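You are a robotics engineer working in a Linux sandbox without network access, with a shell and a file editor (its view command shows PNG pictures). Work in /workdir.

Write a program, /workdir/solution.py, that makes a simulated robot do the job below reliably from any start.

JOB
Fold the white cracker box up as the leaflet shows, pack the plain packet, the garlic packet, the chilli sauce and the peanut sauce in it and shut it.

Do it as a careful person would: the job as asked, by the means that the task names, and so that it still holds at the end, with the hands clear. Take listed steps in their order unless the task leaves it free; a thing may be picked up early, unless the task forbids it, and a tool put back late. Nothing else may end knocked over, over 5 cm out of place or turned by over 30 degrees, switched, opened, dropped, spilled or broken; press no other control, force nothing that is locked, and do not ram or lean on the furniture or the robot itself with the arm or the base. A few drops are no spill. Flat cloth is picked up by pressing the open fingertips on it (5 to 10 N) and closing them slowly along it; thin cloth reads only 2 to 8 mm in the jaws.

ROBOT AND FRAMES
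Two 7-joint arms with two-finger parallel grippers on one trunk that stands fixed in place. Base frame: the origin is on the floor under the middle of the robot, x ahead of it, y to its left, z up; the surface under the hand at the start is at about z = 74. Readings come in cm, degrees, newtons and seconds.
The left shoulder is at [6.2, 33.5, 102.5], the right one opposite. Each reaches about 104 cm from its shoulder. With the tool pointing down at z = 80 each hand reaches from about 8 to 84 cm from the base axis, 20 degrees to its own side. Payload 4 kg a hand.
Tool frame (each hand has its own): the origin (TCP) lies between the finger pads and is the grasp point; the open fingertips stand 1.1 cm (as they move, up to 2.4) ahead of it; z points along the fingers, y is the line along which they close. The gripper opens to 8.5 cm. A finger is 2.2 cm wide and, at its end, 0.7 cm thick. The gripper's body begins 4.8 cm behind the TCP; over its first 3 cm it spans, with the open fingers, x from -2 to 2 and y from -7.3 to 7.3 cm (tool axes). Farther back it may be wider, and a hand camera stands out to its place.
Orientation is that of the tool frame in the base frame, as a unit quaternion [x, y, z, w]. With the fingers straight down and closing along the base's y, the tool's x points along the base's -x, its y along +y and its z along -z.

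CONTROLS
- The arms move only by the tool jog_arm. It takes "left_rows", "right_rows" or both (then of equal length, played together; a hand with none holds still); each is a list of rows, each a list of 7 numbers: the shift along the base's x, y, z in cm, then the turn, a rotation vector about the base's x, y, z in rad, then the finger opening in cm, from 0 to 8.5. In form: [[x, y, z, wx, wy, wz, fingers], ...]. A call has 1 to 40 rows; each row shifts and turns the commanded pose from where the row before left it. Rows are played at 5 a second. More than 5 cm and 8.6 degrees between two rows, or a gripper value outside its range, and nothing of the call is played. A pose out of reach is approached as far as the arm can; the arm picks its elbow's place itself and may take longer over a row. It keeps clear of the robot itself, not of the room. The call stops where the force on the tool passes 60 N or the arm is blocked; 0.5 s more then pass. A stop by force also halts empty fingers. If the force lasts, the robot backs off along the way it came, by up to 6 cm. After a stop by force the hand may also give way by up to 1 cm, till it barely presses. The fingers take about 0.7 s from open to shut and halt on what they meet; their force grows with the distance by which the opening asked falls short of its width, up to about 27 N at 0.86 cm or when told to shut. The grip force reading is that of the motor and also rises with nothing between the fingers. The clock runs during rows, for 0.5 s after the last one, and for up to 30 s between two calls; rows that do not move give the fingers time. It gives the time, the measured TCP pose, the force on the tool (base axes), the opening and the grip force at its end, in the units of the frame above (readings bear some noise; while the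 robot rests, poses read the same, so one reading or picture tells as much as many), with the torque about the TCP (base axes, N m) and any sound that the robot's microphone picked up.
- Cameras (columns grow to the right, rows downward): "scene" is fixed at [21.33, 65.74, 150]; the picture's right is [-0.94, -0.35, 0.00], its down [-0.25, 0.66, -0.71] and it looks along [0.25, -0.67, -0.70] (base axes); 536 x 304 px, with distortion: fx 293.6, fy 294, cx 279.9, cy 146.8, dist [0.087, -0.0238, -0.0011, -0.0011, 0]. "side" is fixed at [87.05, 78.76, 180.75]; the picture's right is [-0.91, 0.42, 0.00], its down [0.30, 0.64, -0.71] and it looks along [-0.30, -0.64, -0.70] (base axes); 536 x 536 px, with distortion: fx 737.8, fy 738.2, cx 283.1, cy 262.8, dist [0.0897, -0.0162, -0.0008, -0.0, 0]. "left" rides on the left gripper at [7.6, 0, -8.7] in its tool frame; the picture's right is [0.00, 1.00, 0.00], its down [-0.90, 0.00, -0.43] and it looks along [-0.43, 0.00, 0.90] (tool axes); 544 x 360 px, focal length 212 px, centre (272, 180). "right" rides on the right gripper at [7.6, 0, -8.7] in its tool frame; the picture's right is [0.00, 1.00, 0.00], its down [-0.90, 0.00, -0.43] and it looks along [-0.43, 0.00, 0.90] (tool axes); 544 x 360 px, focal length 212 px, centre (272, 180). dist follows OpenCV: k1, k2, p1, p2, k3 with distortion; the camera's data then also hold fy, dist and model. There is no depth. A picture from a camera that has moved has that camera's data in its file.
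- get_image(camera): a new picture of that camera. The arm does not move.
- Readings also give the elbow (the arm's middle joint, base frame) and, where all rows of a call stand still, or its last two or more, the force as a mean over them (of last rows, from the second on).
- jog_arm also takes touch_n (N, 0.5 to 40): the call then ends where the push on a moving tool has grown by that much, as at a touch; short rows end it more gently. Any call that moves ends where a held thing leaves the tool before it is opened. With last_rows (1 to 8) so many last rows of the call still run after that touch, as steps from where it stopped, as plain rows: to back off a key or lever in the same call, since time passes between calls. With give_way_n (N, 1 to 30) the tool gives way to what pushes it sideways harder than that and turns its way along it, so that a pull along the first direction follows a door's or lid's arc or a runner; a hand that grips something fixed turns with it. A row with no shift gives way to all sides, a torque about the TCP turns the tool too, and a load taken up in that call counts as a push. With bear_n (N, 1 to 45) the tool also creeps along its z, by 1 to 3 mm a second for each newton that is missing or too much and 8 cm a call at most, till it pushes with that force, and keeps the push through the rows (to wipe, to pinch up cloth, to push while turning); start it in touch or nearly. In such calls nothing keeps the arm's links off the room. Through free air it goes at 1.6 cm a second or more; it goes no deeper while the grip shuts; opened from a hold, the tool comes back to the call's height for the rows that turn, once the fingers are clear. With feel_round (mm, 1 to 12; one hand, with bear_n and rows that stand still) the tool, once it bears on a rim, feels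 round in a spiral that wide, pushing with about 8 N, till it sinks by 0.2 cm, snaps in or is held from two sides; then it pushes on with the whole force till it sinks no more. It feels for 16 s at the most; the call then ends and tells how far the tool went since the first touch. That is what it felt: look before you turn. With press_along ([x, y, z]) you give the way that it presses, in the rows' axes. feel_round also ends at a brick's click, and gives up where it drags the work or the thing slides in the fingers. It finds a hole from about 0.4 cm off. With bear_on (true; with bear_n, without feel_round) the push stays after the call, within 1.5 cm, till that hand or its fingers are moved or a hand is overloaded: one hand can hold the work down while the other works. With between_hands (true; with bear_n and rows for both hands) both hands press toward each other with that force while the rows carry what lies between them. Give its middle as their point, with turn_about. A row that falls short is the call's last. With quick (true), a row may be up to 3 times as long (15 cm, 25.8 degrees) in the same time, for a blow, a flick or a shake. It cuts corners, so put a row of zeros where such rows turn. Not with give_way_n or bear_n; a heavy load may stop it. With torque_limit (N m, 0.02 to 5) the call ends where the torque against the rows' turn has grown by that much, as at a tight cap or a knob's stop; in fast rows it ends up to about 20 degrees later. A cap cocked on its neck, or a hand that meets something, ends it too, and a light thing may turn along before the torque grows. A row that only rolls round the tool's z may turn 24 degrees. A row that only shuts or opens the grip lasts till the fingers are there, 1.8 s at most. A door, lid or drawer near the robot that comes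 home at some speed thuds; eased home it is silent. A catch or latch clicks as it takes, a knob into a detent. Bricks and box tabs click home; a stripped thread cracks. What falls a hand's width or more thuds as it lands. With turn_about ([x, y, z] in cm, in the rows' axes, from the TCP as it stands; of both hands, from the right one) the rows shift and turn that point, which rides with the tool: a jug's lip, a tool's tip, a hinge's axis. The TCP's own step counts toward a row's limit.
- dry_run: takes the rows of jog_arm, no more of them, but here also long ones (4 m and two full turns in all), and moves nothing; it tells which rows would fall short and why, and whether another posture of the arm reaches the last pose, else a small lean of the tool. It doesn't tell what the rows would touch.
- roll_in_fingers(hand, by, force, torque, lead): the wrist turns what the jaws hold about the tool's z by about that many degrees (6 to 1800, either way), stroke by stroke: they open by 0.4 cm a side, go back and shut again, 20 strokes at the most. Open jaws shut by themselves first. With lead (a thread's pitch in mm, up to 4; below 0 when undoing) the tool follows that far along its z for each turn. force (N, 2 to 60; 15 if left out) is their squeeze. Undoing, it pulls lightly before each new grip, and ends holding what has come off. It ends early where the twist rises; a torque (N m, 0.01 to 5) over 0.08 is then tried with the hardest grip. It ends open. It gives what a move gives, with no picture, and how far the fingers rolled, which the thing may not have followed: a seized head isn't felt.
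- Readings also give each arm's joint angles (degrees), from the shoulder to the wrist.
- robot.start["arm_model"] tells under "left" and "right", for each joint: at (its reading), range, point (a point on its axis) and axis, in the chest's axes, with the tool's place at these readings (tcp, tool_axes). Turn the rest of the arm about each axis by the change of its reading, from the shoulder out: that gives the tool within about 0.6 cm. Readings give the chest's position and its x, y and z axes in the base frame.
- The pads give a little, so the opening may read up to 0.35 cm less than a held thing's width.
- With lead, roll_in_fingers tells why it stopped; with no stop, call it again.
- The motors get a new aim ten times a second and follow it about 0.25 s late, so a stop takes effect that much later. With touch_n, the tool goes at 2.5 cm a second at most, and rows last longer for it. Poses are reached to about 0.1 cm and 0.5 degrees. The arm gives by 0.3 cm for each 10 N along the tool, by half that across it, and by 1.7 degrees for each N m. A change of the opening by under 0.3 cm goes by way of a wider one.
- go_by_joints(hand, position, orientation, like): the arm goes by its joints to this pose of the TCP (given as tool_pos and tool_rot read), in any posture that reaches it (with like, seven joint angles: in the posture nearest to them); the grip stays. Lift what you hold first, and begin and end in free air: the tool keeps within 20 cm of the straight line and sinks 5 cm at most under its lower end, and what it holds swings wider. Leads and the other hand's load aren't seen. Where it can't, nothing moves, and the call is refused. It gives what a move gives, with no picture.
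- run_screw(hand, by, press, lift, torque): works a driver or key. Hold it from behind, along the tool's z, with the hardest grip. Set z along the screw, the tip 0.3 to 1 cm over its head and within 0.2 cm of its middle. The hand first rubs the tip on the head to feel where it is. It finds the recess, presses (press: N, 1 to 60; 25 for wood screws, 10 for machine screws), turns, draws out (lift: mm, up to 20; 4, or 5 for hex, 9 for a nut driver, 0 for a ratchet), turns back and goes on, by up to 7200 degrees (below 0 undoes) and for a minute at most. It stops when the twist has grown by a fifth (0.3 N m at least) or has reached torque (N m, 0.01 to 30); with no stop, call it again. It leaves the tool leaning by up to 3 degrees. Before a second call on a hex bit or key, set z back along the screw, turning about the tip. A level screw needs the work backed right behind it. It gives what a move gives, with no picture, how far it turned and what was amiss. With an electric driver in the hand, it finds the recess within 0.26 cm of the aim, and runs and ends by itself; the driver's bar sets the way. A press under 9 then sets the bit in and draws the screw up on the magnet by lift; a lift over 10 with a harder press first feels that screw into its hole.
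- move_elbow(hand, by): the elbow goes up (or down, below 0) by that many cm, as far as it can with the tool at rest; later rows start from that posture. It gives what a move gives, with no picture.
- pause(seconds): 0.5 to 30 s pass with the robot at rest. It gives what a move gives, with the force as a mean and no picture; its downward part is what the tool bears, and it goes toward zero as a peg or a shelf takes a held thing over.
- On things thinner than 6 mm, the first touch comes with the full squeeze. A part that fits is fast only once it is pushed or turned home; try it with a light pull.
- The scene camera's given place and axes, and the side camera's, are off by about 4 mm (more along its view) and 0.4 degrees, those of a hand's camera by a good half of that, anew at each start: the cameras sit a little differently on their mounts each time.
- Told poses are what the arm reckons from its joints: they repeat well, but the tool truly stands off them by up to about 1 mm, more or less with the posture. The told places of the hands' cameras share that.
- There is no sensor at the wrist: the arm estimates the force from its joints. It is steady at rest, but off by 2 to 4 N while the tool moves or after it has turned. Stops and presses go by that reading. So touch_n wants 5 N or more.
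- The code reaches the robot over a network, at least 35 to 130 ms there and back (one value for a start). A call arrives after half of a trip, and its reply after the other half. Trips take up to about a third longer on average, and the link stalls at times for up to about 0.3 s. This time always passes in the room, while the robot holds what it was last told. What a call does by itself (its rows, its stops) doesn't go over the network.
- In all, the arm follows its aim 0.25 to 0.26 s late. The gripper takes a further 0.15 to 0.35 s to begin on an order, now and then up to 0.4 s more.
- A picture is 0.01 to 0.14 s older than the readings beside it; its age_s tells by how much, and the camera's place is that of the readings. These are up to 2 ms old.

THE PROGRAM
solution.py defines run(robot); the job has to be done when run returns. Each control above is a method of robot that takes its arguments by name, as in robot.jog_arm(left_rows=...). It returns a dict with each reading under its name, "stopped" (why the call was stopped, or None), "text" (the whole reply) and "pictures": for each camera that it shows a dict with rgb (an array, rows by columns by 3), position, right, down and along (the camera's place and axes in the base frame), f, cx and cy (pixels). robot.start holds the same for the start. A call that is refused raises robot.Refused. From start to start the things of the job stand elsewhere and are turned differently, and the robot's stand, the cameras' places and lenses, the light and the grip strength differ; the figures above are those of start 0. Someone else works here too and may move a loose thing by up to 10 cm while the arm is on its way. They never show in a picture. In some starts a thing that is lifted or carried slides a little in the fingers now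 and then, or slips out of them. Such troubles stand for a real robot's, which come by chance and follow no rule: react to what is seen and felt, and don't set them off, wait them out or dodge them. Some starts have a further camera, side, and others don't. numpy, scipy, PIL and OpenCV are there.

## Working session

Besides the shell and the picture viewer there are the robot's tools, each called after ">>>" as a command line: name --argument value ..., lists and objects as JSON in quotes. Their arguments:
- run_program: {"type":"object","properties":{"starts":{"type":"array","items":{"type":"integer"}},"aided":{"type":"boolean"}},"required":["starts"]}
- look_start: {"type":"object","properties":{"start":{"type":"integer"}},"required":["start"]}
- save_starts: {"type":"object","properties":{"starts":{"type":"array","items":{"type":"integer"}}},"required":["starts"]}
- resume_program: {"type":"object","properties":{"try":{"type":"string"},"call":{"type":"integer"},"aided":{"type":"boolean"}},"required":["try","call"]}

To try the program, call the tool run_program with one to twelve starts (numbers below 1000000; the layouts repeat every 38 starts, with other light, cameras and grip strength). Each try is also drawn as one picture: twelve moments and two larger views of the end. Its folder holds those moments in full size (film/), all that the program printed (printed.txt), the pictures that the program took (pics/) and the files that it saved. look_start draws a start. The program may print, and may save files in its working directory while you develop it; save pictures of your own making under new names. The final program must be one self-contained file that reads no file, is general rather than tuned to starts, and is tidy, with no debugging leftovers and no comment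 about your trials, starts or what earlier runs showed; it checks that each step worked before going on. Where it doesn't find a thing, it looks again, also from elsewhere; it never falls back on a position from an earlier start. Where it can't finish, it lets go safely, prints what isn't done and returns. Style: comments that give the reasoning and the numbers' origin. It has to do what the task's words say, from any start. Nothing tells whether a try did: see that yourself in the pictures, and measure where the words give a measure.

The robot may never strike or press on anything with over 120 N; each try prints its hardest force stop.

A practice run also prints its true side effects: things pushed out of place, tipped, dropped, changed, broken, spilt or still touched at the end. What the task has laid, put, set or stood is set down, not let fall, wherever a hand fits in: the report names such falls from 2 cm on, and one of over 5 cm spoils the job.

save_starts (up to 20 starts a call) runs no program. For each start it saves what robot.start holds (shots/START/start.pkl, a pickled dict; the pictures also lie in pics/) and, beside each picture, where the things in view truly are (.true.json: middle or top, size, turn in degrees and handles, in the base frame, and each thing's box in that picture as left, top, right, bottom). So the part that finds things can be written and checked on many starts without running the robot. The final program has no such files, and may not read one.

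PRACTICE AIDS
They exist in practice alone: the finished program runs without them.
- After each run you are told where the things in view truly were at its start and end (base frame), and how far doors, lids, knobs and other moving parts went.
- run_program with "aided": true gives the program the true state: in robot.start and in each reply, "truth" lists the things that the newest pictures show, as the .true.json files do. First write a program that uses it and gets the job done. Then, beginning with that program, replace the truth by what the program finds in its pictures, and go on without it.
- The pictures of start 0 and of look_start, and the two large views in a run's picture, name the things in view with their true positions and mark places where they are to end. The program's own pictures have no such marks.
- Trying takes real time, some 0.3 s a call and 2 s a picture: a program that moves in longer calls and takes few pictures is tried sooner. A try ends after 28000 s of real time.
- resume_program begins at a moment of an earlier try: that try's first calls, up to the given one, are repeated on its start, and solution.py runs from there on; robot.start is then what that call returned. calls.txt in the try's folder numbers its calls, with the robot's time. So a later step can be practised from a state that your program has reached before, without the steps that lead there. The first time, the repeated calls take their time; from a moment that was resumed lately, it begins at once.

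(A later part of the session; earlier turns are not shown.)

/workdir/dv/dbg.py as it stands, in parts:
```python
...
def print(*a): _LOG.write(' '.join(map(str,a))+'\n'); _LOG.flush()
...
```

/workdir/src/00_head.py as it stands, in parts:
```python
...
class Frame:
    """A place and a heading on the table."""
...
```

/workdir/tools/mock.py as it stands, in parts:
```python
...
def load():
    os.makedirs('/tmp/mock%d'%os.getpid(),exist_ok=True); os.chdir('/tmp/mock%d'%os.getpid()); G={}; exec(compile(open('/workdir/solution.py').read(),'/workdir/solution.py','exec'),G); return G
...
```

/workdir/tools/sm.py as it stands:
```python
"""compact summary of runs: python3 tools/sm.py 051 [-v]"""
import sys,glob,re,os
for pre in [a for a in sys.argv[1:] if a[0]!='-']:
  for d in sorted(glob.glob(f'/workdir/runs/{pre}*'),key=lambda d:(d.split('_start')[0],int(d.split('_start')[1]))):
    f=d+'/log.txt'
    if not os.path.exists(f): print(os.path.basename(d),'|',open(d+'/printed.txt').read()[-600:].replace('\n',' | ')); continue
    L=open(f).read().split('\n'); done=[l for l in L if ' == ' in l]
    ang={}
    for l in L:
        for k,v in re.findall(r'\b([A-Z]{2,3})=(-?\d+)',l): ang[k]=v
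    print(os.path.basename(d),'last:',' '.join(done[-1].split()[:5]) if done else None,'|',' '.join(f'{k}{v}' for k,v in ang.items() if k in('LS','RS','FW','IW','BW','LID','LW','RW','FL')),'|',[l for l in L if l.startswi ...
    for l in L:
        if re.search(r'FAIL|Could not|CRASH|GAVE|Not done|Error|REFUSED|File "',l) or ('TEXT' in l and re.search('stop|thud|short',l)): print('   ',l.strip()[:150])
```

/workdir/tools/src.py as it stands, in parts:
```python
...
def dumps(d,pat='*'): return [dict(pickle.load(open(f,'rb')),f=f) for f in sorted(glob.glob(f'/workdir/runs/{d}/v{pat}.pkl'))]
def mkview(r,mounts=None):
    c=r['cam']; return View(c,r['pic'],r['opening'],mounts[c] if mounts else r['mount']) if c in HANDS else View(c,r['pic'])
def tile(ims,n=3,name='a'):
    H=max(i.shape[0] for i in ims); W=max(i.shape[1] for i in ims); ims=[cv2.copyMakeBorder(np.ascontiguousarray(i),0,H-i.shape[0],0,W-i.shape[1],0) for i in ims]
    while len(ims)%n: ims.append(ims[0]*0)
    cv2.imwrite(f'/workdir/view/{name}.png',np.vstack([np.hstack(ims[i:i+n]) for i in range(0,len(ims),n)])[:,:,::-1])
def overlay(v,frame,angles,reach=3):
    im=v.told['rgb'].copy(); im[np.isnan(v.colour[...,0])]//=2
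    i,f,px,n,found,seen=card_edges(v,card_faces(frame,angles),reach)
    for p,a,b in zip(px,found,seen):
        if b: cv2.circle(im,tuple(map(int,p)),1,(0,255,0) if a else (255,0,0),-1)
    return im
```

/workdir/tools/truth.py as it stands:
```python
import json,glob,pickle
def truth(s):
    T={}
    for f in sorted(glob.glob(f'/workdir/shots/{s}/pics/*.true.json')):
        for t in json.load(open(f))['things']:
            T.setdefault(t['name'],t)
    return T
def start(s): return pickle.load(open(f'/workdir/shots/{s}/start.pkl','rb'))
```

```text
truly, at the end (base frame, cm): white cracker box middle [41.6, -6.4, 74.1], turned -12.0 degrees; plain packet middle [39.8, -1.6, 76.0], turned -12.0 degrees; white cracker box inside top [41.7, -6.3, 74.3], turned -12.0 degrees; garlic packet middle [38.4, -8.3, 76.0], turned -11.0 degrees; chilli sauce middle [41.2, -21.2, 76.2], turned 132.0 degrees; peanut sauce middle [56.9, -33.3, 75.7], turned -54.0 degrees; white cracker box lid flap middle [46.9, 19.3, 83.6], turned to 83.6 degrees (shut 90.0, open 0.0); white cracker box left lid wing middle [36.8, 14.3, 80.7], turned to 98.7 degrees (shut 90.0, open 0.0); white cracker box lid middle [45.6, 12.9, 78.9], turned to -1.8 degrees (shut 90.0, open 0.0); white cracker box right lid wing middle [54.2, 10.7, 80.7], turned to 100.8 degrees (shut 90.0, open 0.0); white cracker box left back ear middle [36.4, 2.7, 76.5], turned to 88.4 degrees (shut 90.0, open 0.0); white cracker box left side middle [32.2, -4.5, 76.6], turned to 90.1 degrees (shut 90.0, open 0.0); slotted post middle [28.5, 39.2, 82.0], turned -90.0 degrees; white cracker box wall top middle [40.0, -14.1, 79.0], turned to 88.9 degrees (shut 90.0, open 0.0); white cracker box back wall middle [43.7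, 3.7, 75.1], turned to 23.3 degrees (shut 90.0, open 0.0); clear pane middle [44.2, 46.5, 81.4], turned -90.0 degrees
truly, parts that move: white cracker box right side turns from 90 (shut) to 0 (open) degrees: 0 at the start, 0 to 161.2 on the way, 90.1 at the end; white cracker box right back ear turns from 90 (shut) to 0 (open) degrees: 0 at the start, -78.9 to 153.5 on the way, 88.8 at the end; white cracker box back wall turns from 90 (shut) to 0 (open) degrees: -0 at the start, -0.2 to 23.3 on the way, 23.3 at the end; white cracker box right front ear turns from 90 (shut) to 0 (open) degrees: -0 at the start, -78.8 to 143.4 on the way, 89.6 at the end; white cracker box front wall turns from 90 (shut) to 0 (open) degrees: -0 at the start, -0 to 90.7 on the way, 89.4 at the end; white cracker box right lid wing turns from 90 (shut) to 0 (open) degrees: 0 at the start, 0 to 172 on the way, 100.8 at the end; white cracker box wall top turns from 90 (shut) to 0 (open) degrees: -0 at the start, -0 to 98.1 on the way, 88.9 at the end; white cracker box lid turns from 90 (shut) to 0 (open) degrees: 0 at the start, -2.7 to 0.3 on the way, -1.8 at the end

start 17: the program ran to its end; ended at 862 s after 440 calls; force stops 0; side effects: none; picture: runs/065_start17/film.png
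truly, at the start (base frame, cm): white cracker box middle [62.5, -0.4, 74.1], turned 7.0 degrees; plain packet middle [48.1, -35.2, 75.7], turned -85.0 degrees; white cracker box inside top [62.5, -0.2, 74.3], turned 7.0 degrees; garlic packet middle [59.7, -42.0, 75.7], turned -76.0 degrees; chilli sauce middle [61.8, -31.4, 75.7], turned 114.0 degrees; peanut sauce middle [72.4, -25.9, 75.7], turned -93.0 degrees; white cracker box left back ear middle [49.3, 8.6, 74.1], turned to 0.0 degrees (shut 90.0, open 0.0); white cracker box back wall middle [61.3, 10.1, 74.1], turned to -0.0 degrees (shut 90.0, open 0.0); white cracker box left lid wing middle [49.1, 19.1, 74.1], turned to 0.0 degrees (shut 90.0, open 0.0); white cracker box lid middle [60.1, 20.1, 74.1], turned to 0.0 degrees (shut 90.0, open 0.0); white cracker box left side middle [50.5, -1.9, 74.1], turned to 0.0 degrees (shut 90.0, open 0.0); white cracker box right back ear middle [73.2, 11.5, 74.1], turned to 0.0 degrees (shut 90.0, open 0.0); white cracker box lid flap middle [58.9, 29.6, 74.1], turned to 0.0 degrees (shut 90.0, open 0.0); white cracker box right lid wing middle [71.0, 21.7, 74.1], turned to 0.0 degrees (shut 90.0, open 0.0); slotted post middle [48.5, 39.2, 82.0], turned -90.0 degrees; white cracker box left front ear middle [51.8, -12.5, 74.1], turned to -0.0 degrees (shut 90.0, open 0.0)
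truly, at the end (base frame, cm): white cracker box middle [50.2, -3.6, 74.1], turned -2.0 degrees; plain packet middle [47.7, 0.7, 76.0], turned -2.0 degrees; white cracker box inside top [50.2, -3.4, 74.3], turned -2.0 degrees; garlic packet middle [47.6, -6.1, 76.0], turned -2.0 degrees; chilli sauce middle [55.6, 0.1, 76.0], turned 113.0 degrees; peanut sauce middle [55.3, -6.4, 76.0], turned -99.0 degrees; white cracker box wall top middle [50.0, -11.4, 78.9], turned to 94.0 degrees (shut 90.0, open 0.0); white cracker box lid flap middle [50.0, -10.6, 76.9], turned to 86.8 degrees (shut 90.0, open 0.0); white cracker box front wall middle [50.0, -11.8, 76.6], turned to 89.4 degrees (shut 90.0, open 0.0); white cracker box inner wall middle [50.0, -11.1, 76.5], turned to 85.1 degrees (shut 90.0, open 0.0); white cracker box lid middle [50.2, -2.9, 78.9], turned to 92.8 degrees (shut 90.0, open 0.0); white cracker box right front ear middle [56.7, -11.6, 76.5], turned to 89.6 degrees (shut 90.0, open 0.0); white cracker box left front ear middle [43.3, -11.3, 76.5], turned to 89.6 degrees (shut 90.0, open 0.0); white cracker box back wall middle [50.4, 4.7, 76.6], turned to 87.4 degrees (shut 90.0, open 0.0); white cracker box right lid wing middle [59.1, -3.4, 77.1], turned to 100.4 degrees (shut 90.0, open 0.0); white cracker box left lid wing middle [41.3, -3.0, 77.1], turned to 99.2 degrees (shut 90.0, open 0.0)
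truly, parts that move: white cracker box left back ear turns from 90 (shut) to 0 (open) degrees: 0 at the start, -78.9 to 151.4 on the way, 89.4 at the end; white cracker box back wall turns from 90 (shut) to 0 (open) degrees: -0 at the start, -0.3 to 90.5 on the way, 87.4 at the end; white cracker box left lid wing turns from 90 (shut) to 0 (open) degrees: 0 at the start, 0 to 172 on the way, 99.2 at the end; white cracker box lid turns from 90 (shut) to 0 (open) degrees: 0 at the start, -2.1 to 94.3 on the way, 92.8 at the end; white cracker box left side turns from 90 (shut) to 0 (open) degrees: 0 at the start, 0 to 161.2 on the way, 90.3 at the end; white cracker box right back ear turns from 90 (shut) to 0 (open) degrees: 0 at the start, -78.8 to 152.8 on the way, 86.7 at the end; white cracker box lid flap turns from 90 (shut) to 0 (open) degrees: 0 at the start, 0 to 143.5 on the way, 86.8 at the end; white cracker box right lid wing turns from 90 (shut) to 0 (open) degrees: 0 at the start, 0 to 172 on the way, 100.4 at the end

start 18: the program ran to its end; ended at 783 s after 378 calls; force stops 0; side effects: none; picture: runs/065_start18/film.png
truly, at the start (base frame, cm): white cracker box middle [42.9, -4.2, 74.1], turned -10.0 degrees; plain packet middle [40.5, -39.6, 75.7], turned -12.0 degrees; white cracker box inside top [42.9, -4.0, 74.3], turned -10.0 degrees; garlic packet middle [40.4, -30.2, 75.7], turned -25.0 degrees; chilli sauce middle [51.2, -43.6, 75.7], turned 12.0 degrees; peanut sauce middle [63.1, -26.0, 75.7], turned -139.0 degrees; white cracker box left side middle [31.0, -2.0, 74.1], turned to 0.0 degrees (shut 90.0, open 0.0); white cracker box front wall middle [41.0, -14.6, 74.1], turned to -0.0 degrees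 (shut 90.0, open 0.0); white cracker box left front ear middle [29.1, -12.6, 74.1], turned to -0.0 degrees (shut 90.0, open 0.0); white cracker box back wall middle [44.8, 6.2, 74.1], turned to -0.0 degrees (shut 90.0, open 0.0); white cracker box left back ear middle [32.9, 8.3, 74.1], turned to 0.0 degrees (shut 90.0, open 0.0); white cracker box wall top middle [40.5, -17.3, 74.1], turned to -0.0 degrees (shut 90.0, open 0.0); white cracker box inner wall middle [40.1, -19.9, 74.1], turned to 0.0 degrees (shut 90.0, open 0.0); white cracker box right side middle [54.8, -6.3, 74.1], turned to 0.0 degrees (shut 90.0, open 0.0); white cracker box right front ear middle [52.9, -16.9, 74.1], turned to -0.0 degrees (shut 90.0, open 0.0); white cracker box right back ear middle [56.6, 4.1, 74.1], turned to 0.0 degrees (shut 90.0, open 0.0)
truly, at the end (base frame, cm): white cracker box middle [43.0, -8.2, 74.1], turned -11.0 degrees; plain packet middle [41.1, -3.8, 76.0], turned -11.0 degrees; white cracker box inside top [43.0, -8.0, 74.3], turned -11.0 degrees; garlic packet middle [39.8, -10.4, 76.0], turned -11.0 degrees; peanut sauce middle [47.7, -11.9, 76.0], turned -134.0 degrees; white cracker box wall top middle [41.5, -15.9, 78.9], turned to 92.0 degrees (shut 90.0, open 0.0); white cracker box lid flap middle [41.6, -15.0, 77.2], turned to 87.6 degrees (shut 90.0, open 0.0); white cracker box front wall middle [41.4, -16.2, 76.6], turned to 89.4 degrees (shut 90.0, open 0.0); white cracker box inner wall middle [41.5, -15.5, 76.6], turned to 87.1 degrees (shut 90.0, open 0.0); white cracker box lid middle [43.1, -7.5, 79.0], turned to 91.9 degrees (shut 90.0, open 0.0); white cracker box left front ear middle [34.9, -14.5, 76.6], turned to 89.6 degrees (shut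 90.0, open 0.0); white cracker box right front ear middle [48.1, -17.1, 76.6], turned to 89.6 degrees (shut 90.0, open 0.0); white cracker box back wall middle [44.6, 0.0, 76.6], turned to 87.4 degrees (shut 90.0, open 0.0); white cracker box left lid wing middle [34.3, -6.1, 77.2], turned to 98.9 degrees (shut 90.0, open 0.0); white cracker box left back ear middle [37.7, 0.9, 76.5], turned to 89.4 degrees (shut 90.0, open 0.0); white cracker box right lid wing middle [51.7, -9.5, 77.2], turned to 100.7 degrees (shut 90.0, open 0.0)
truly, parts that move: white cracker box left side turns from 90 (shut) to 0 (open) degrees: 0 at the start, 0 to 161.4 on the way, 90 at the end; white cracker box front wall turns from 90 (shut) to 0 (open) degrees: -0 at the start, -0 to 90.7 on the way, 89.4 at the end; white cracker box left front ear turns from 90 (shut) to 0 (open) degrees: -0 at the start, -78.8 to 145.5 on the way, 89.6 at the end; white cracker box back wall turns from 90 (shut) to 0 (open) degrees: -0 at the start, -0.2 to 90.5 on the way, 87.4 at the end; white cracker box left back ear turns from 90 (shut) to 0 (open) degrees: 0 at the start, -78.8 to 156.6 on the way, 89.4 at the end; white cracker box wall top turns from 90 (shut) to 0 (open) degrees: -0 at the start, -0 to 97.5 on the way, 92 at the end; white cracker box inner wall turns from 90 (shut) to 0 (open) degrees: 0 at the start, 0 to 108.7 on the way, 87.1 at the end; white cracker box right side turns from 90 (shut) to 0 (open) degrees: 0 at the start, 0 to 161.1 on the way, 90 at the end

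start 20: the program ran to its end; ended at 721 s after 355 calls; force stops 0; side effects: none; picture: runs/065_start20/film.png
truly, at the start (base frame, cm): white cracker box middle [45.9, -4.9, 74.1], turned -5.0 degrees; plain packet middle [57.2, -34.6, 75.7], turned 174.0 degrees; white cracker box inside top [45.9, -4.7, 74.3], turned -5.0 degrees; garlic packet middle [42.1, -42.6, 75.7], turned -59.0 degrees; chilli sauce middle [65.0, -48.5, 75.7], turned -62.0 degrees; peanut sauce middle [44.4, -29.9, 75.7], turned 167.0 degrees; white cracker box right back ear middle [58.8, 4.6, 74.1], turned to 0.0 degrees (shut 90.0, open 0.0); white cracker box right side middle [58.0, -5.9, 74.1], turned to 0.0 degrees (shut 90.0, open 0.0); white cracker box back wall middle [46.8, 5.7, 74.1], turned to -0.0 degrees (shut 90.0, open 0.0); white cracker box right lid wing middle [58.7, 15.1, 74.1], turned to 0.0 degrees (shut 90.0, open 0.0); white cracker box lid middle [47.7, 15.7, 74.1], turned to 0.0 degrees (shut 90.0, open 0.0); white cracker box left front ear middle [33.0, -14.6, 74.1], turned to -0.0 degrees (shut 90.0, open 0.0); white cracker box right front ear middle [57.0, -16.6, 74.1], turned to -0.0 degrees (shut 90.0, open 0.0); white cracker box inner wall middle [44.6, -20.8, 74.1], turned to 0.0 degrees (shut 90.0, open 0.0); white cracker box front wall middle [45.0, -15.4, 74.1], turned to -0.0 degrees (shut 90.0, open 0.0); white cracker box left back ear middle [34.8, 6.6, 74.1], turned to 0.0 degrees (shut 90.0, open 0.0)
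truly, at the end (base frame, cm): white cracker box middle [40.6, -14.6, 74.1], turned 1.0 degrees; plain packet middle [37.7, -10.3, 76.0], turned -178.0 degrees; white cracker box inside top [40.6, -14.4, 74.3], turned 1.0 degrees; garlic packet middle [37.8, -17.4, 76.0], turned 1.0 degrees; chilli sauce middle [45.4, -10.8, 76.0], turned -152.0 degrees; peanut sauce middle [45.7, -17.4, 76.0], turned 168.0 degrees; white cracker box wall top middle [40.7, -22.4, 78.9], turned to 92.2 degrees (shut 90.0, open 0.0); white cracker box lid flap middle [40.7, -21.6, 77.6], turned to 88.7 degrees (shut 90.0, open 0.0); white cracker box front wall middle [40.7, -22.7, 76.6], turned to 89.4 degrees (shut 90.0, open 0.0); white cracker box inner wall middle [40.7, -22.0, 76.6], turned to 87.0 degrees (shut 90.0, open 0.0); white cracker box lid middle [40.6, -13.8, 79.2], turned to 90.5 degrees (shut 90.0, open 0.0); white cracker box left front ear middle [33.9, -22.5, 76.6], turned to 89.6 degrees (shut 90.0, open 0.0); white cracker box right front ear middle [47.4, -22.3, 76.6], turned to 89.6 degrees (shut 90.0, open 0.0); white cracker box left lid wing middle [31.7, -14.3, 77.4], turned to 99.9 degrees (shut 90.0, open 0.0); white cracker box back wall middle [40.5, -6.3, 76.6], turned to 87.3 degrees (shut 90.0, open 0.0); white cracker box right lid wing middle [49.4, -14.1, 77.4], turned to 100.6 degrees (shut 90.0, open 0.0)
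truly, parts that move: white cracker box right back ear turns from 90 (shut) to 0 (open) degrees: 0 at the start, -78.9 to 150.5 on the way, 87 at the end; white cracker box right side turns from 90 (shut) to 0 (open) degrees: 0 at the start, 0 to 161.3 on the way, 89.9 at the end; white cracker box back wall turns from 90 (shut) to 0 (open) degrees: -0 at the start, -0.3 to 90.6 on the way, 87.3 at the end; white cracker box right lid wing turns from 90 (shut) to 0 (open) degrees: 0 at the start, 0 to 172 on the way, 100.6 at the end; white cracker box lid turns from 90 (shut) to 0 (open) degrees: 0 at the start, -10.3 to 91.9 on the way, 90.5 at the end; white cracker box left front ear turns from 90 (shut) to 0 (open) degrees: -0 at the start, -78.9 to 143.2 on the way, 89.6 at the end; white cracker box right front ear turns from 90 (shut) to 0 (open) degrees: -0 at the start, -78.9 to 140.9 on the way, 89.6 at the end; white cracker box inner wall turns from 90 (shut) to 0 (open) degrees: 0 at the start, 0 to 108.6 on the way, 87 at the end

start 22: the program ran to its end; ended at 780 s after 382 calls; force stops 0; side effects: none; picture: runs/065_start22/film.png
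truly, at the start (base frame, cm): white cracker box middle [58.4, 6.7, 74.1], turned -9.0 degrees; plain packet middle [52.4, -20.1, 75.7], turned -134.0 degrees; white cracker box inside top [58.4, 6.9, 74.3], turned -9.0 degrees; garlic packet middle [67.3, -19.3, 75.7], turned 86.0 degrees; chilli sauce middle [63.9, -36.0, 75.7], turned -144.0 degrees; peanut sauce middle [52.2, -33.5, 75.7], turned 145.0 degrees; white cracker box left side middle [46.4, 8.6, 74.1], turned to 0.0 degrees (shut 90.0, open 0.0); white cracker box left back ear middle [48.1, 18.9, 74.1], turned to 0.0 degrees (shut 90.0, open 0.0); white cracker box left front ear middle [44.8, -2.1, 74.1], turned to -0.0 degrees (shut 90.0, open 0.0); white cracker box back wall middle [60.0, 17.1, 74.1], turned to -0.0 degrees (shut 90.0, open 0.0); white cracker box front wall middle [56.7, -3.8, 74.1], turned to -0.0 degrees (shut 90.0, open 0.0); white cracker box wall top middle [56.3, -6.5, 74.1], turned to -0.0 degrees (shut 90.0, open 0.0); white cracker box left lid wing middle [50.7, 29.1, 74.1], turned to 0.0 degrees (shut 90.0, open 0.0); slotted post middle [48.5, 39.2, 82.0], turned -90.0 degrees; white cracker box inner wall middle [55.9, -9.1, 74.1], turned to 0.0 degrees (shut 90.0, open 0.0); white cracker box lid middle [61.5, 27.1, 74.1], turned to 0.0 degrees (shut 90.0, open 0.0)
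truly, at the end (base frame, cm): white cracker box middle [48.9, -7.0, 74.1], turned 1.0 degrees; plain packet middle [46.0, -2.4, 76.0], turned -179.0 degrees; white cracker box inside top [48.9, -6.8, 74.3], turned 1.0 degrees; garlic packet middle [46.1, -9.5, 76.0], turned 1.0 degrees; chilli sauce middle [53.8, -3.1, 76.0], turned -143.0 degrees; peanut sauce middle [54.1, -9.6, 76.0], turned 146.0 degrees; white cracker box wall top middle [49.0, -14.8, 78.9], turned to 94.8 degrees (shut 90.0, open 0.0); white cracker box lid flap middle [49.0, -14.0, 76.8], turned to 86.4 degrees (shut 90.0, open 0.0); white cracker box front wall middle [49.0, -15.2, 76.6], turned to 89.4 degrees (shut 90.0, open 0.0); white cracker box inner wall middle [49.0, -14.4, 76.5], turned to 84.3 degrees (shut 90.0, open 0.0); white cracker box lid middle [48.8, -6.3, 78.9], turned to 93.2 degrees (shut 90.0, open 0.0); white cracker box left front ear middle [42.3, -15.0, 76.5], turned to 89.6 degrees (shut 90.0, open 0.0); white cracker box right front ear middle [55.7, -14.7, 76.5], turned to 89.6 degrees (shut 90.0, open 0.0); white cracker box back wall middle [48.7, 1.3, 76.6], turned to 87.5 degrees (shut 90.0, open 0.0); white cracker box left back ear middle [41.8, 0.7, 76.5], turned to 89.4 degrees (shut 90.0, open 0.0); white cracker box right lid wing middle [57.7, -6.4, 77.0], turned to 100.6 degrees (shut 90.0, open 0.0)
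truly, parts that move: white cracker box left side turns from 90 (shut) to 0 (open) degrees: 0 at the start, 0 to 161.2 on the way, 90.5 at the end; white cracker box left back ear turns from 90 (shut) to 0 (open) degrees: 0 at the start, -78.8 to 152.5 on the way, 89.4 at the end; white cracker box left front ear turns from 90 (shut) to 0 (open) degrees: -0 at the start, -78.8 to 145.3 on the way, 89.6 at the end; white cracker box back wall turns from 90 (shut) to 0 (open) degrees: -0 at the start, -0.3 to 90.5 on the way, 87.5 at the end; white cracker box front wall turns from 90 (shut) to 0 (open) degrees: -0 at the start, -0 to 91.1 on the way, 89.4 at the end; white cracker box wall top turns from 90 (shut) to 0 (open) degrees: -0 at the start, -0 to 98 on the way, 94.8 at the end; white cracker box left lid wing turns from 90 (shut) to 0 (open) degrees: 0 at the start, -0.4 to 172 on the way, 98.1 at the end; white cracker box inner wall turns from 90 (shut) to 0 (open) degrees: 0 at the start, 0 to 109 on the way, 84.3 at the end

start 24: the program ran to its end; ended at 710 s after 354 calls; force stops 0; side effects: none; picture: runs/065_start24/film.png
truly, at the start (base frame, cm): white cracker box middle [53.2, 3.0, 74.1], turned 5.0 degrees; plain packet middle [38.4, -24.8, 75.7], turned 8.0 degrees; white cracker box inside top [53.2, 3.2, 74.3], turned 5.0 degrees; garlic packet middle [54.3, -40.4, 75.7], turned -58.0 degrees; chilli sauce middle [62.9, -26.9, 75.7], turned -41.0 degrees; peanut sauce middle [50.6, -24.9, 75.7], turned 60.0 degrees; white cracker box left side middle [41.2, 2.0, 74.1], turned to 0.0 degrees (shut 90.0, open 0.0); white cracker box left back ear middle [40.3, 12.5, 74.1], turned to 0.0 degrees (shut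 90.0, open 0.0); white cracker box back wall middle [52.3, 13.6, 74.1], turned to -0.0 degrees (shut 90.0, open 0.0); white cracker box left lid wing middle [40.4, 22.9, 74.1], turned to 0.0 degrees (shut 90.0, open 0.0); white cracker box left front ear middle [42.1, -8.7, 74.1], turned to -0.0 degrees (shut 90.0, open 0.0); white cracker box lid middle [51.4, 23.6, 74.1], turned to 0.0 degrees (shut 90.0, open 0.0); white cracker box front wall middle [54.1, -7.5, 74.1], turned to -0.0 degrees (shut 90.0, open 0.0); white cracker box wall top middle [54.3, -10.2, 74.1], turned to -0.0 degrees (shut 90.0, open 0.0); white cracker box right side middle [65.2, 4.1, 74.1], turned to 0.0 degrees (shut 90.0, open 0.0); white cracker box right back ear middle [64.3, 14.5, 74.1], turned to 0.0 degrees (shut 90.0, open 0.0)
truly, at the end (base frame, cm): white cracker box middle [45.7, -7.8, 74.1], turned -5.0 degrees; plain packet middle [43.3, -3.0, 76.0], turned -4.0 degrees; white cracker box inside top [45.8, -7.6, 74.3], turned -5.0 degrees; garlic packet middle [43.0, -10.2, 76.0], turned -4.0 degrees; chilli sauce middle [50.8, -4.2, 76.0], turned -44.0 degrees; peanut sauce middle [50.8, -10.8, 76.0], turned 58.0 degrees; white cracker box wall top middle [45.1, -15.6, 78.9], turned to 92.6 degrees (shut 90.0, open 0.0); white cracker box lid flap middle [45.2, -14.8, 77.1], turned to 87.3 degrees (shut 90.0, open 0.0); white cracker box front wall middle [45.1, -16.0, 76.6], turned to 89.4 degrees (shut 90.0, open 0.0); white cracker box inner wall middle [45.2, -15.3, 76.6], turned to 86.5 degrees (shut 90.0, open 0.0); white cracker box lid middle [45.8, -7.1, 79.0], turned to 92.3 degrees (shut 90.0, open 0.0); white cracker box right front ear middle [51.8,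 -16.2, 76.5], turned to 89.6 degrees (shut 90.0, open 0.0); white cracker box left front ear middle [38.4, -15.1, 76.5], turned to 89.6 degrees (shut 90.0, open 0.0); white cracker box back wall middle [46.4, 0.4, 76.6], turned to 87.4 degrees (shut 90.0, open 0.0); white cracker box right lid wing middle [54.6, -8.1, 77.2], turned to 100.6 degrees (shut 90.0, open 0.0); white cracker box left back ear middle [39.4, 0.6, 76.5], turned to 89.4 degrees (shut 90.0, open 0.0)
truly, parts that move: white cracker box left side turns from 90 (shut) to 0 (open) degrees: 0 at the start, 0 to 161.2 on the way, 90.5 at the end; white cracker box left back ear turns from 90 (shut) to 0 (open) degrees: 0 at the start, -78.8 to 152.3 on the way, 89.4 at the end; white cracker box back wall turns from 90 (shut) to 0 (open) degrees: -0 at the start, -0.2 to 90.5 on the way, 87.4 at the end; white cracker box left lid wing turns from 90 (shut) to 0 (open) degrees: 0 at the start, 0 to 172 on the way, 100.2 at the end; white cracker box left front ear turns from 90 (shut) to 0 (open) degrees: -0 at the start, -78.8 to 143.3 on the way, 89.6 at the end; white cracker box lid turns from 90 (shut) to 0 (open) degrees: 0 at the start, -7.2 to 92.3 on the way, 92.3 at the end; white cracker box front wall turns from 90 (shut) to 0 (open) degrees: -0 at the start, -0 to 90.9 on the way, 89.4 at the end; white cracker box wall top turns from 90 (shut) to 0 (open) degrees: -0 at the start, -0 to 98.3 on the way, 92.6 at the end

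start 25: the program ran to its end; ended at 765 s after 380 calls; force stops 1, the hardest at 60 N; side effects: none; picture: runs/065_start25/film.png
truly, at the start (base frame, cm): white cracker box middle [53.5, -5.5, 74.1], turned -17.0 degrees; plain packet middle [45.7, -37.9, 75.7], turned -74.0 degrees; white cracker box inside top [53.6, -5.3, 74.3], turned -17.0 degrees; garlic packet middle [55.7, -40.2, 75.7], turned -67.0 degrees; chilli sauce middle [67.8, -31.8, 75.7], turned -176.0 degrees; peanut sauce middle [83.4, -29.1, 75.7], turned -167.0 degrees; white cracker box left side middle [42.0, -2.0, 74.1], turned to 0.0 degrees (shut 90.0, open 0.0); white cracker box inner wall middle [48.9, -20.8, 74.1], turned to 0.0 degrees (shut 90.0, open 0.0); white cracker box left back ear middle [45.0, 8.0, 74.1], turned to 0.0 degrees (shut 90.0, open 0.0); white cracker box wall top middle [49.7, -18.3, 74.1], turned to -0.0 degrees (shut 90.0, open 0.0); white cracker box left front ear middle [38.9, -12.3, 74.1], turned to -0.0 degrees (shut 90.0, open 0.0); white cracker box front wall middle [50.5, -15.6, 74.1], turned to -0.0 degrees (shut 90.0, open 0.0); white cracker box back wall middle [56.6, 4.6, 74.1], turned to -0.0 degrees (shut 90.0, open 0.0); white cracker box left lid wing middle [49.0, 17.7, 74.1], turned to 0.0 degrees (shut 90.0, open 0.0); white cracker box right front ear middle [62.0, -19.2, 74.1], turned to -0.0 degrees (shut 90.0, open 0.0); white cracker box lid middle [59.5, 14.3, 74.1], turned to 0.0 degrees (shut 90.0, open 0.0)
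truly, at the end (base frame, cm): white cracker box middle [49.8, -5.5, 74.1], turned 0.0 degrees; plain packet middle [47.1, -0.8, 76.0], turned 0.0 degrees; white cracker box inside top [49.8, -5.4, 74.3], turned 0.0 degrees; garlic packet middle [47.3, -8.1, 76.0], turned 0.0 degrees; chilli sauce middle [54.8, -1.5, 76.0], turned -176.0 degrees; peanut sauce middle [55.1, -8.1, 76.0], turned -167.0 degrees; white cracker box wall top middle [49.8, -13.4, 78.9], turned to 94.0 degrees (shut 90.0, open 0.0); white cracker box lid flap middle [49.8, -12.6, 77.1], turned to 87.4 degrees (shut 90.0, open 0.0); white cracker box front wall middle [49.8, -13.7, 76.6], turned to 89.4 degrees (shut 90.0, open 0.0); white cracker box inner wall middle [49.8, -13.0, 76.5], turned to 85.1 degrees (shut 90.0, open 0.0); white cracker box lid middle [49.8, -4.8, 79.0], turned to 92.2 degrees (shut 90.0, open 0.0); white cracker box left front ear middle [43.1, -13.4, 76.6], turned to 89.6 degrees (shut 90.0, open 0.0); white cracker box right front ear middle [56.5, -13.4, 76.5], turned to 89.6 degrees (shut 90.0, open 0.0); white cracker box back wall middle [49.8, 2.7, 76.6], turned to 87.4 degrees (shut 90.0, open 0.0); white cracker box left lid wing middle [40.8, -5.2, 77.2], turned to 98.2 degrees (shut 90.0, open 0.0); white cracker box right lid wing middle [58.6, -5.1, 77.2], turned to 100.7 degrees (shut 90.0, open 0.0)
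truly, parts that move: white cracker box left side turns from 90 (shut) to 0 (open) degrees: 0 at the start, 0 to 161.3 on the way, 90 at the end; white cracker box inner wall turns from 90 (shut) to 0 (open) degrees: 0 at the start, 0 to 108 on the way, 85.1 at the end; white cracker box left back ear turns from 90 (shut) to 0 (open) degrees: 0 at the start, -78.9 to 151.4 on the way, 89.4 at the end; white cracker box wall top turns from 90 (shut) to 0 (open) degrees: -0 at the start, -0 to 98.2 on the way, 94 at the end; white cracker box left front ear turns from 90 (shut) to 0 (open) degrees: -0 at the start, -78.9 to 145.5 on the way, 89.6 at the end; white cracker box front wall turns from 90 (shut) to 0 (open) degrees: -0 at the start, -0 to 90.8 on the way, 89.4 at the end; white cracker box back wall turns from 90 (shut) to 0 (open) degrees: -0 at the start, -0.2 to 90.5 on the way, 87.4 at the end; white cracker box left lid wing turns from 90 (shut) to 0 (open) degrees: 0 at the start, -0.1 to 172 on the way, 98.2 at the end
```

```bash
cd /workdir && python3 tools/sm.py 065 | grep -v "changed by as much\|left the tool"
```

```text
065_start7 last: 333 == 20 shut t=678 | LS90 RS90 FW90 IW85 RW101 LW101 FL87 BW87 LID92 | ['wait 92.1']
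065_start9 last: 373 == 20 shut t=736 | LS90 RS90 FW91 IW85 RW101 LW97 FL87 BW87 LID93 | ['wait 92.8']
    294 FAIL 16 e(0.2,0.0,-0.3)
    Could not pack the garlic packet: the garlic packet is not between the fingers.
    301 FAIL 16 e(0.1,0.1,-0.2)
    Could not pack the garlic packet: the garlic packet has been moved.
065_start10 last: 405 == 20 shut t=778 | LS91 RS91 FW91 IW86 RW101 LW98 FL87 BW88 LID92 | ['wait 92.4']
    277 FAIL 15 e(0.2,-0.0,0.5)
    309 FAIL 16 e(0.2,-0.3,0.5)
    343 FAIL 17 e(0.2,-0.2,0.4)
065_start12 last: 352 == 20 shut t=706 | LS90 RS90 FW88 IW85 RW101 LW98 FL87 BW87 LID93 | ['wait 92.7']
065_start14 last: 362 == 20 shut t=701 | LS88 RS88 FW89 IW86 RW101 LW98 FL87 BW87 LID92 | ['wait 92.4']
065_start17 last: 439 == 20 shut t=840 | LS90 RS90 FW89 IW85 RW101 LW101 FL87 BW87 LID92 | ['wait 92.8']
    281 FAIL 15 e(-0.1,-0.0,-0.2)
    345 FAIL 18 e(-0.0,-0.0,-0.4)
    393 FAIL 20 e(0.1,0.2,-0.1)
    Could not shut the lid: the lid has sprung open.
    417 FAIL 20 e(0.1,0.2,-0.2)
    Could not shut the lid: the lid has sprung open.
065_start18 last: 377 == 20 shut t=762 | LS90 RS90 FW88 IW85 RW101 LW101 FL88 BW87 LID92 | ['wait 91.9']
    307 FAIL 17 e(-0.2,-0.2,-0.2)
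    Could not pack the chilli sauce: the chilli sauce is not where it was.
065_start20 last: 354 == 20 shut t=700 | LS90 RS90 FW88 IW86 RW101 LW101 FL89 BW87 LID90 | ['wait 90.5']
065_start22 last: 381 == 20 shut t=758 | LS91 RS91 FW90 IW85 RW101 LW98 FL88 BW87 LID92 | ['wait 93.2']
    358 FAIL 20 e(0.0,0.2,-0.0)
    Could not shut the lid: the lid has sprung open.
065_start23 last: 298 == 16 pack t=571 | LS90 RS88 FW91 IW90 RW101 LW99 FL84 BW23 | ['wait -1.8']
    304 FAIL 17 e(0.0,0.0,0.6)
    Could not pack the chilli sauce: the chilli sauce is not where it was.
    321 FAIL 17 e(-0.1,0.0,0.5)
    Could not pack the chilli sauce: the chilli sauce is not to be seen.
    337 FAIL 17 e(-0.0,0.1,0.4)
    Could not pack the chilli sauce: the chilli sauce is not to be seen.
    353 FAIL 17 e(0.0,0.1,0.6)
    Could not pack the chilli sauce: the chilli sauce is not to be seen.
    369 FAIL 17 e(0.1,0.1,0.7)
    Could not pack the chilli sauce: the chilli sauce is not to be seen.
    Not done: pack the chilli sauce; pack the peanut sauce; check the goods; shut the lid.
065_start24 last: 353 == 20 shut t=688 | LS91 RS91 FW88 IW85 RW101 LW101 FL87 BW87 LID92 | ['wait 92.3']
065_start25 last: 379 == 20 shut t=744 | LS91 RS91 FW90 IW85 RW101 LW98 FL87 BW87 LID92 | ['wait 92.2']
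    TEXT 93 stopped in row 17 (right hand): the force on the tool passed its limit at 60 N (the readings are from after th 2,-1,1 -4,1,4
    93 FAIL 4 e(-0.2,0.2,0.4) LBE=60
    Could not fold the near back ear in: a move of the left hand ended early: stopped in row 17 (right hand): the force on the tool passed its limit at 60
```

```bash
cd /workdir && sed -n '/== 14 /,/^321/p' runs/065_start23/log.txt | cut -c1-170; echo; sed -n '/== 3 /,/== 4 /p' runs/065_start25/log.txt | cut -c1-200; echo; sed -n '/== 19 /,$p' runs/065_start17/log.txt | cut -c1-170;  sed -n '/== 19 /,$p' runs/065_start22/log.txt | cut -c1-170; echo; sed -n '/== 15 /,/== 16/p' runs/065_start9/log.txt | cut -c1-170
```

```text
266 == 14 raise_lid t=520 e(0.1,0.3,-0.0) 
267 plan_grip plain packet z(-0.17,-0.02,-0.98) cam(1.0,0.1,-0.2) down(1.0,0.0,-0.2) LW=99
271 notice pl err(0.0,0.1,0) true in box(-10.0,-15.0,1.7,17) 
273 notice pl err(-0.0,0.2,0) true in box(-10.0,-15.0,1.7,17) 
276 pick g=4.91 22N 
277 carry g=4.88 pl? 
280 set_down e(0.1,0.3,-0.0) 
283 look r e(-0.0,0.0,0.2) 87/134  
283 == 15 pack t=548 e(-0.0,0.0,0.2) 
283 plan_grip garlic packet z(0.00,0.00,-1.00) cam(1.0,0.2,0.0) down(1.0,0.0,0.0) 
285 notice ga err(-0.1,0.3,-0) true in box(4.8,-24.1,1.7,21) 
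287 notice ga err(-0.2,0.3,-0) true in box(4.8,-24.1,1.7,21) 
290 pick g=4.88 23N 
291 carry g=4.88 ga? 
  TEXT 292 stopped in row 13 (right hand): the force on the tool changed by as much as was asked; the commanded pose now  2,0,2 1,-1,2
294 set_down e(-0.0,0.0,0.2) 
298 look r e(0.0,0.0,0.2) 94/131  
298 == 16 pack t=571 e(0.0,0.0,0.2) 
298 plan_grip chilli sauce z(0.00,0.00,-1.00) cam(-1.0,0.3,0.0) down(-1.0,0.0,0.0) 
304 FAIL 17 e(0.0,0.0,0.6) 
Could not pack the chilli sauce: the chilli sauce is not where it was.
306 look r e(-0.0,-0.0,0.3) 95/131  
308 look r e(-0.1,-0.1,0.5) 95/106  
310 look r e(-0.1,0.0,0.5) 100/124  
321 FAIL 17 e(-0.1,0.0,0.5) 

80 == 3 fold_side t=150 e(-0.0,0.1,0.1) 
87 look r e(-0.1,0.1,0.3) 100/156  
91 pin r(0.0,-3.0,0.8) F(-2,0,40) 
92 look l e(-0.0,0.1,-0.2) 126/198  
  TEXT 93 stopped in row 17 (right hand): the force on the tool passed its limit at 60 N (the readings are from after th 2,-1,1 -4,1,4
93 FAIL 4 e(-0.2,0.2,0.4) LBE=60
Could not fold the near back ear in: a move of the left hand ended early: stopped in row 17 (right hand): the force on the tool passed its limit at 60 N (the readings are from after the stop); the com
102 look r e(-0.0,0.0,0.3) 100/154  LBE=41
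107 pin r(0.1,-2.9,0.8) F(-5,-2,42) 
108 look l e(-0.0,0.1,0.1) 137/192  
114 look l e(-0.1,0.1,-0.1) 134/198  LS=85 LBE=88
  ear~ 89.0
114 == 4 fold_ear t=206 e(-0.1,0.1,-0.1) 

368 == 19 check_goods t=704 e(-0.0,-0.0,-0.4) 
373 look r e(0.0,0.1,-0.5) 69/89  
378 pin r(-0.0,-8.3,5.0) F(-0,0,23) 
393 look r e(0.1,0.2,-0.1) 49/75 LID~84 BW=87 LID=92 FL=87
393 FAIL 20 e(0.1,0.2,-0.1) 
Could not shut the lid: the lid has sprung open.
397 look r e(0.1,0.2,-0.5) 49/75  
402 pin r(0.0,-8.2,5.0) F(-2,2,25) 
417 look r e(0.1,0.2,-0.2) 48/75 LID~84 
417 FAIL 20 e(0.1,0.2,-0.2) 
Could not shut the lid: the lid has sprung open.
420 look r e(0.1,0.2,-0.6) 49/75  
424 pin r(0.0,-8.1,5.0) F(-1,0,24) 
439 look r e(0.1,0.1,-0.0) 54/87 LID~92 
439 == 20 shut t=840 e(0.1,0.1,-0.0) 
The box is folded, packed and shut.
wait 92.8
333 == 19 check_goods t=660 e(-0.0,0.1,-0.2) 
338 look r e(-0.0,0.2,-0.0) 43/89  
343 pin r(0.1,-8.2,5.0) F(1,-0,23) 
358 look r e(0.0,0.2,-0.0) 40/100 LID~72 BW=87 LID=92 FL=88
358 FAIL 20 e(0.0,0.2,-0.0) 
Could not shut the lid: the lid has sprung open.
362 look r e(0.2,0.2,0.0) 42/100  
366 pin r(0.0,-8.2,5.0) F(2,-2,22) 
381 look r e(0.2,0.2,-0.1) 49/87 LID~92 
381 == 20 shut t=758 e(0.2,0.2,-0.1) 
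The box is folded, packed and shut.
wait 93.2

286 == 15 pack t=566 e(0.2,0.0,-0.1) 
286 plan_grip garlic packet z(0.02,-0.17,-0.98) cam(-0.1,1.0,-0.2) down(-1.0,0.0,-0.2) 
289 notice ga err(0.1,0.2,0) true in box(5.9,-33.7,1.7,-87) 
291 notice ga err(-2.0,0.1,-0) true in box(9.0,-33.8,1.7,-87) 
294 FAIL 16 e(0.2,0.0,-0.3) 
Could not pack the garlic packet: the garlic packet is not between the fingers.
298 look r e(0.1,0.1,0.1) 127/148  
298 plan_grip garlic packet z(0.02,-0.17,-0.98) cam(-0.1,1.0,-0.2) down(-1.0,0.0,-0.2) 
301 notice ga err(0.2,0.2,-0) true in box(15.6,-33.6,1.7,-85) 
301 FAIL 16 e(0.1,0.1,-0.2) 
Could not pack the garlic packet: the garlic packet has been moved.
304 look r e(0.1,0.1,0.1) 126/147  
304 plan_grip garlic packet z(0.03,-0.17,-0.98) cam(-0.2,1.0,-0.2) down(-1.0,0.0,-0.2) 
307 notice ga err(0.1,0.2,-1) true in box(15.6,-33.6,1.7,-85) 
309 notice ga err(0.2,0.2,-1) true in box(15.6,-33.6,1.7,-85) 
312 pick g=4.93 22N 
313 carry g=4.93 ga? 
316 set_down e(0.1,0.1,0.1) 
320 look r e(0.1,0.1,0.1) 125/148  
320 == 16 pack t=628 e(0.1,0.1,0.1) 
```

```bash
cd /workdir && export OMP_NUM_THREADS=1 && cat > tools/t12.py <<'E'
from src import *
ims=[]
for r in dumps('065_start23','*right'):
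    k=int(r['f'].split('/v')[1][:3])
    if 'chilli sauce' in r['truth'] and k>240: print(k,r['truth']['chilli sauce']['centre'],r['truth']['chilli sauce'].get('tilt'))
    if 262<k<305: 
        im=r['pic']['rgb'].copy(); cv2.putText(im,str(k),(5,20),0,0.7,(255,255,0),2); ims.append(im)
tile(ims[:9],3)
E
python3 tools/t12.py
```

```text
252 [41.5, -24.7, 75.7] 0
271 [41.5, -24.7, 75.7] 0
273 [41.5, -24.7, 75.7] 0
283 [41.5, -24.7, 75.7] 0
285 [41.5, -24.7, 75.7] 0
287 [41.5, -24.7, 75.7] 0
298 [41.2, -21.2, 76.2] 83
301 [41.2, -21.2, 76.2] 83
303 [41.2, -21.2, 76.2] 83
306 [41.2, -21.2, 76.2] 83
308 [41.2, -21.2, 76.2] 83
310 [41.2, -21.2, 76.2] 83
313 [41.2, -21.2, 76.2] 83
315 [41.2, -21.2, 76.2] 83
317 [41.2, -21.2, 76.2] 83
319 [41.2, -21.2, 76.2] 83
321 [41.2, -21.2, 76.2] 83
323 [41.2, -21.2, 76.2] 83
325 [41.2, -21.2, 76.2] 83
327 [41.2, -21.2, 76.2] 83
329 [41.2, -21.2, 76.2] 83
331 [41.2, -21.2, 76.2] 83
333 [41.2, -21.2, 76.2] 83
335 [41.2, -21.2, 76.2] 83
337 [41.2, -21.2, 76.2] 83
339 [41.2, -21.2, 76.2] 83
341 [41.2, -21.2, 76.2] 83
343 [41.2, -21.2, 76.2] 83
345 [41.2, -21.2, 76.2] 83
347 [41.2, -21.2, 76.2] 83
349 [41.2, -21.2, 76.2] 83
351 [41.2, -21.2, 76.2] 83
353 [41.2, -21.2, 76.2] 83
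355 [41.2, -21.2, 76.2] 83
357 [41.2, -21.2, 76.2] 83
359 [41.2, -21.2, 76.2] 83
361 [41.2, -21.2, 76.2] 83
363 [41.2, -21.2, 76.2] 83
365 [41.2, -21.2, 76.2] 83
367 [41.2, -21.2, 76.2] 83
369 [41.2, -21.2, 76.2] 83
```

View /workdir/view/a.png

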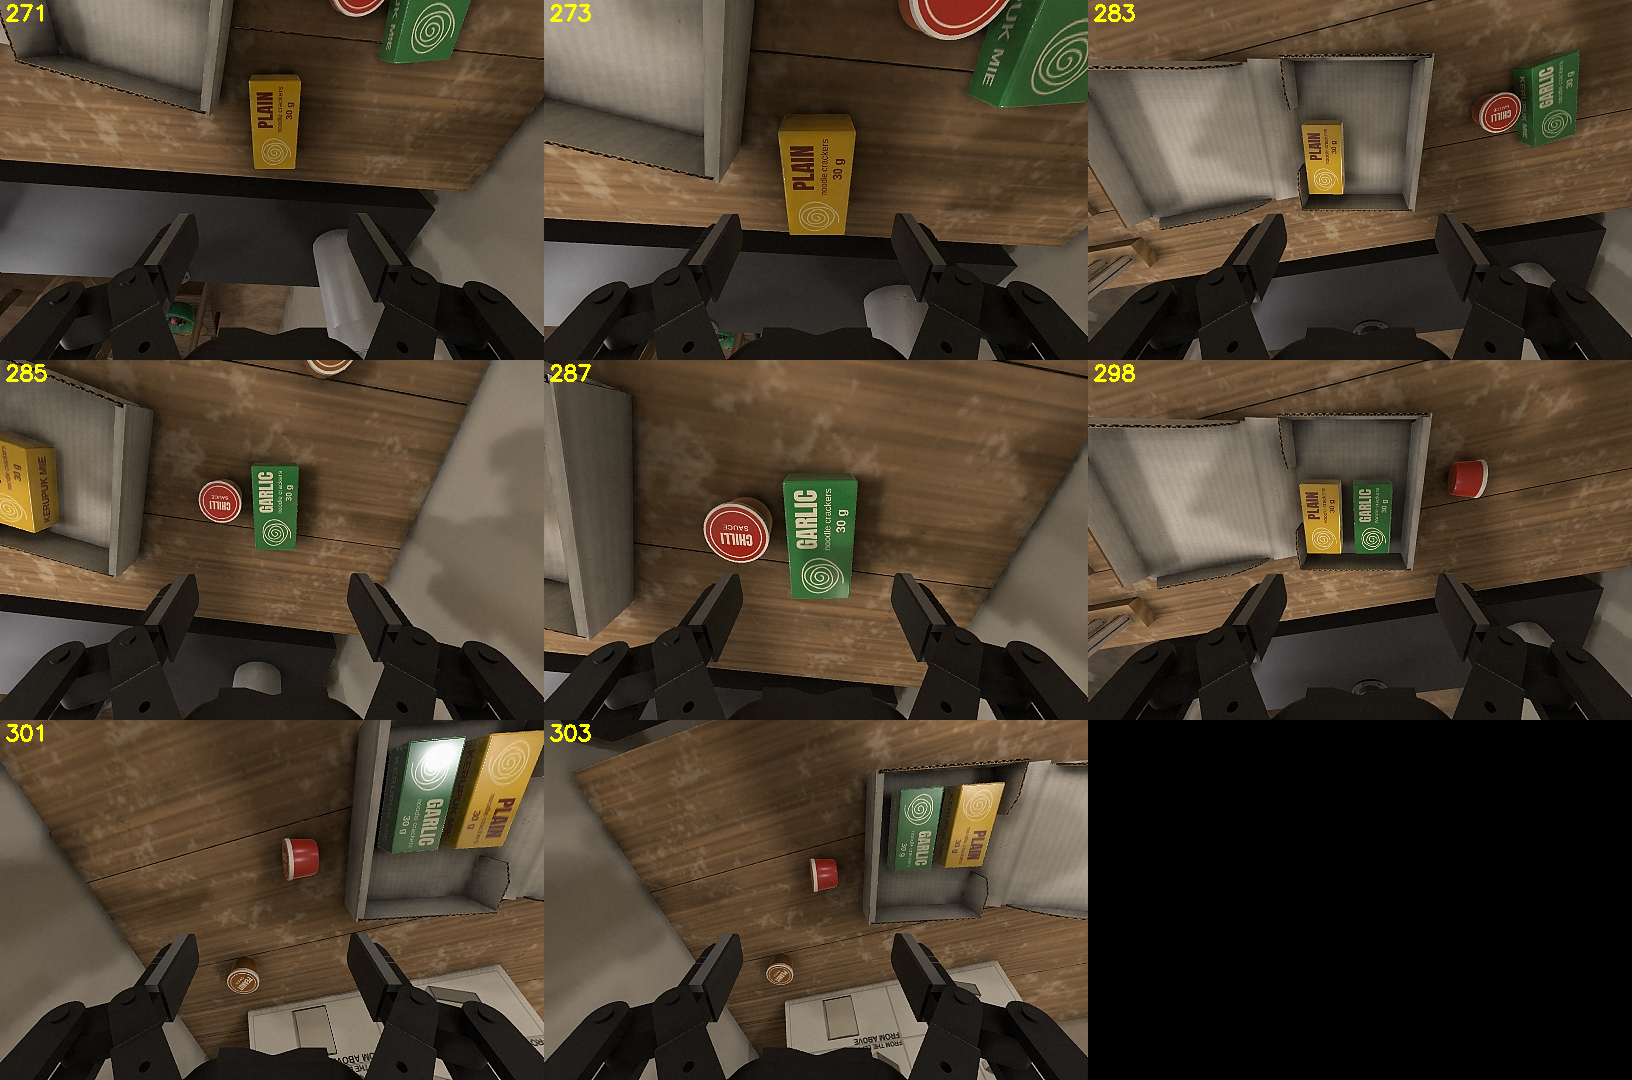

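```bash
cd /workdir && export OMP_NUM_THREADS=1 && grep -h -A4 "left the tool" runs/0[56]*/log.txt | grep -A3 -B0 "Could not pack" | grep -v "^--\|look\|plan_grip" | cut -c1-150 | head -40; python3 - <<'E'
import glob,re,pickle,os,numpy as np
for f in sorted(glob.glob('runs/0[56]*/log.txt')):
    L=open(f).read().split('\n'); d=os.path.dirname(f)
    for i,l in enumerate(L):
        m=re.match(r'Could not pack the ([a-z ]+): (.*(left the tool|slipped).*)',l)
        if m:
            n=int(L[i-1].split()[0]); row=re.search(r'row (\d+)',l); before=after=None
            for p in sorted(glob.glob(d+'/v*_right.pkl')):
                k=int(p.split('/v')[1][:3])
                if n-8<k<n+25:
                    t=pickle.load(open(p,'rb'))['truth'].get(m[1])
                    if t and k<n: before=t
                    if t and k>n and after is None: after=t
            print(d[5:],m[1],row and row[1],before and before['centre'],after and (after['centre'],after.get('tilt')))
E
cat > tools/t12.py <<'E'
from src import *
ims=[]
for d,n in (('065_start17',393),('065_start22',358),('065_start22',381),('065_start20',354)):
    r=dumps(d,'%03d_*'%n)[0]; v=mkview(r); ims.append(overlay(v,Frame(*r['frame']),r['angles']))
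tile(ims,2)
E
python3 tools/t12.py
```

```text
Could not pack the garlic packet: a move of the right hand ended early: stopped in row 27 (right hand): the held thing left the tool; the commanded po
Could not pack the garlic packet: a move of the right hand ended early: stopped in row 9 (right hand): the held thing left the tool; the commanded pos
Could not pack the plain packet: a move of the right hand ended early: stopped in row 7 (right hand): the held thing left the tool; the commanded pose
Could not pack the garlic packet: a move of the right hand ended early: stopped in row 10 (right hand): the held thing left the tool; the commanded po
Could not pack the chilli sauce: a move of the right hand ended early: stopped in row 9 (right hand): the held thing left the tool; the commanded pose
Could not pack the plain packet: a move of the right hand ended early: stopped in row 15 (right hand): the held thing left the tool; the commanded pos
Could not pack the peanut sauce: a move of the right hand ended early: stopped in row 9 (right hand): the held thing left the tool; the commanded pose
054_start11 garlic packet 27 [43.8, -42.5, 75.7] ([44.1, -16.1, 75.7], 0)
058_start10 garlic packet 9 [59.1, -40.3, 75.7] ([57.9, -38.1, 75.7], 0)
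065_start10 plain packet 7 [43.6, -42.8, 75.7] ([43.6, -43.1, 75.7], 0)
065_start10 garlic packet 10 [59.1, -40.3, 75.7] ([57.8, -37.8, 75.7], 0)
065_start10 chilli sauce 9 [76.9, -31.5, 75.7] ([76.9, -28.6, 75.7], 0)
065_start17 plain packet 15 [48.1, -35.2, 75.7] ([47.8, -26.0, 75.7], 0)
065_start17 peanut sauce 9 [72.4, -25.9, 75.7] ([72.2, -25.4, 75.7], 0)
```

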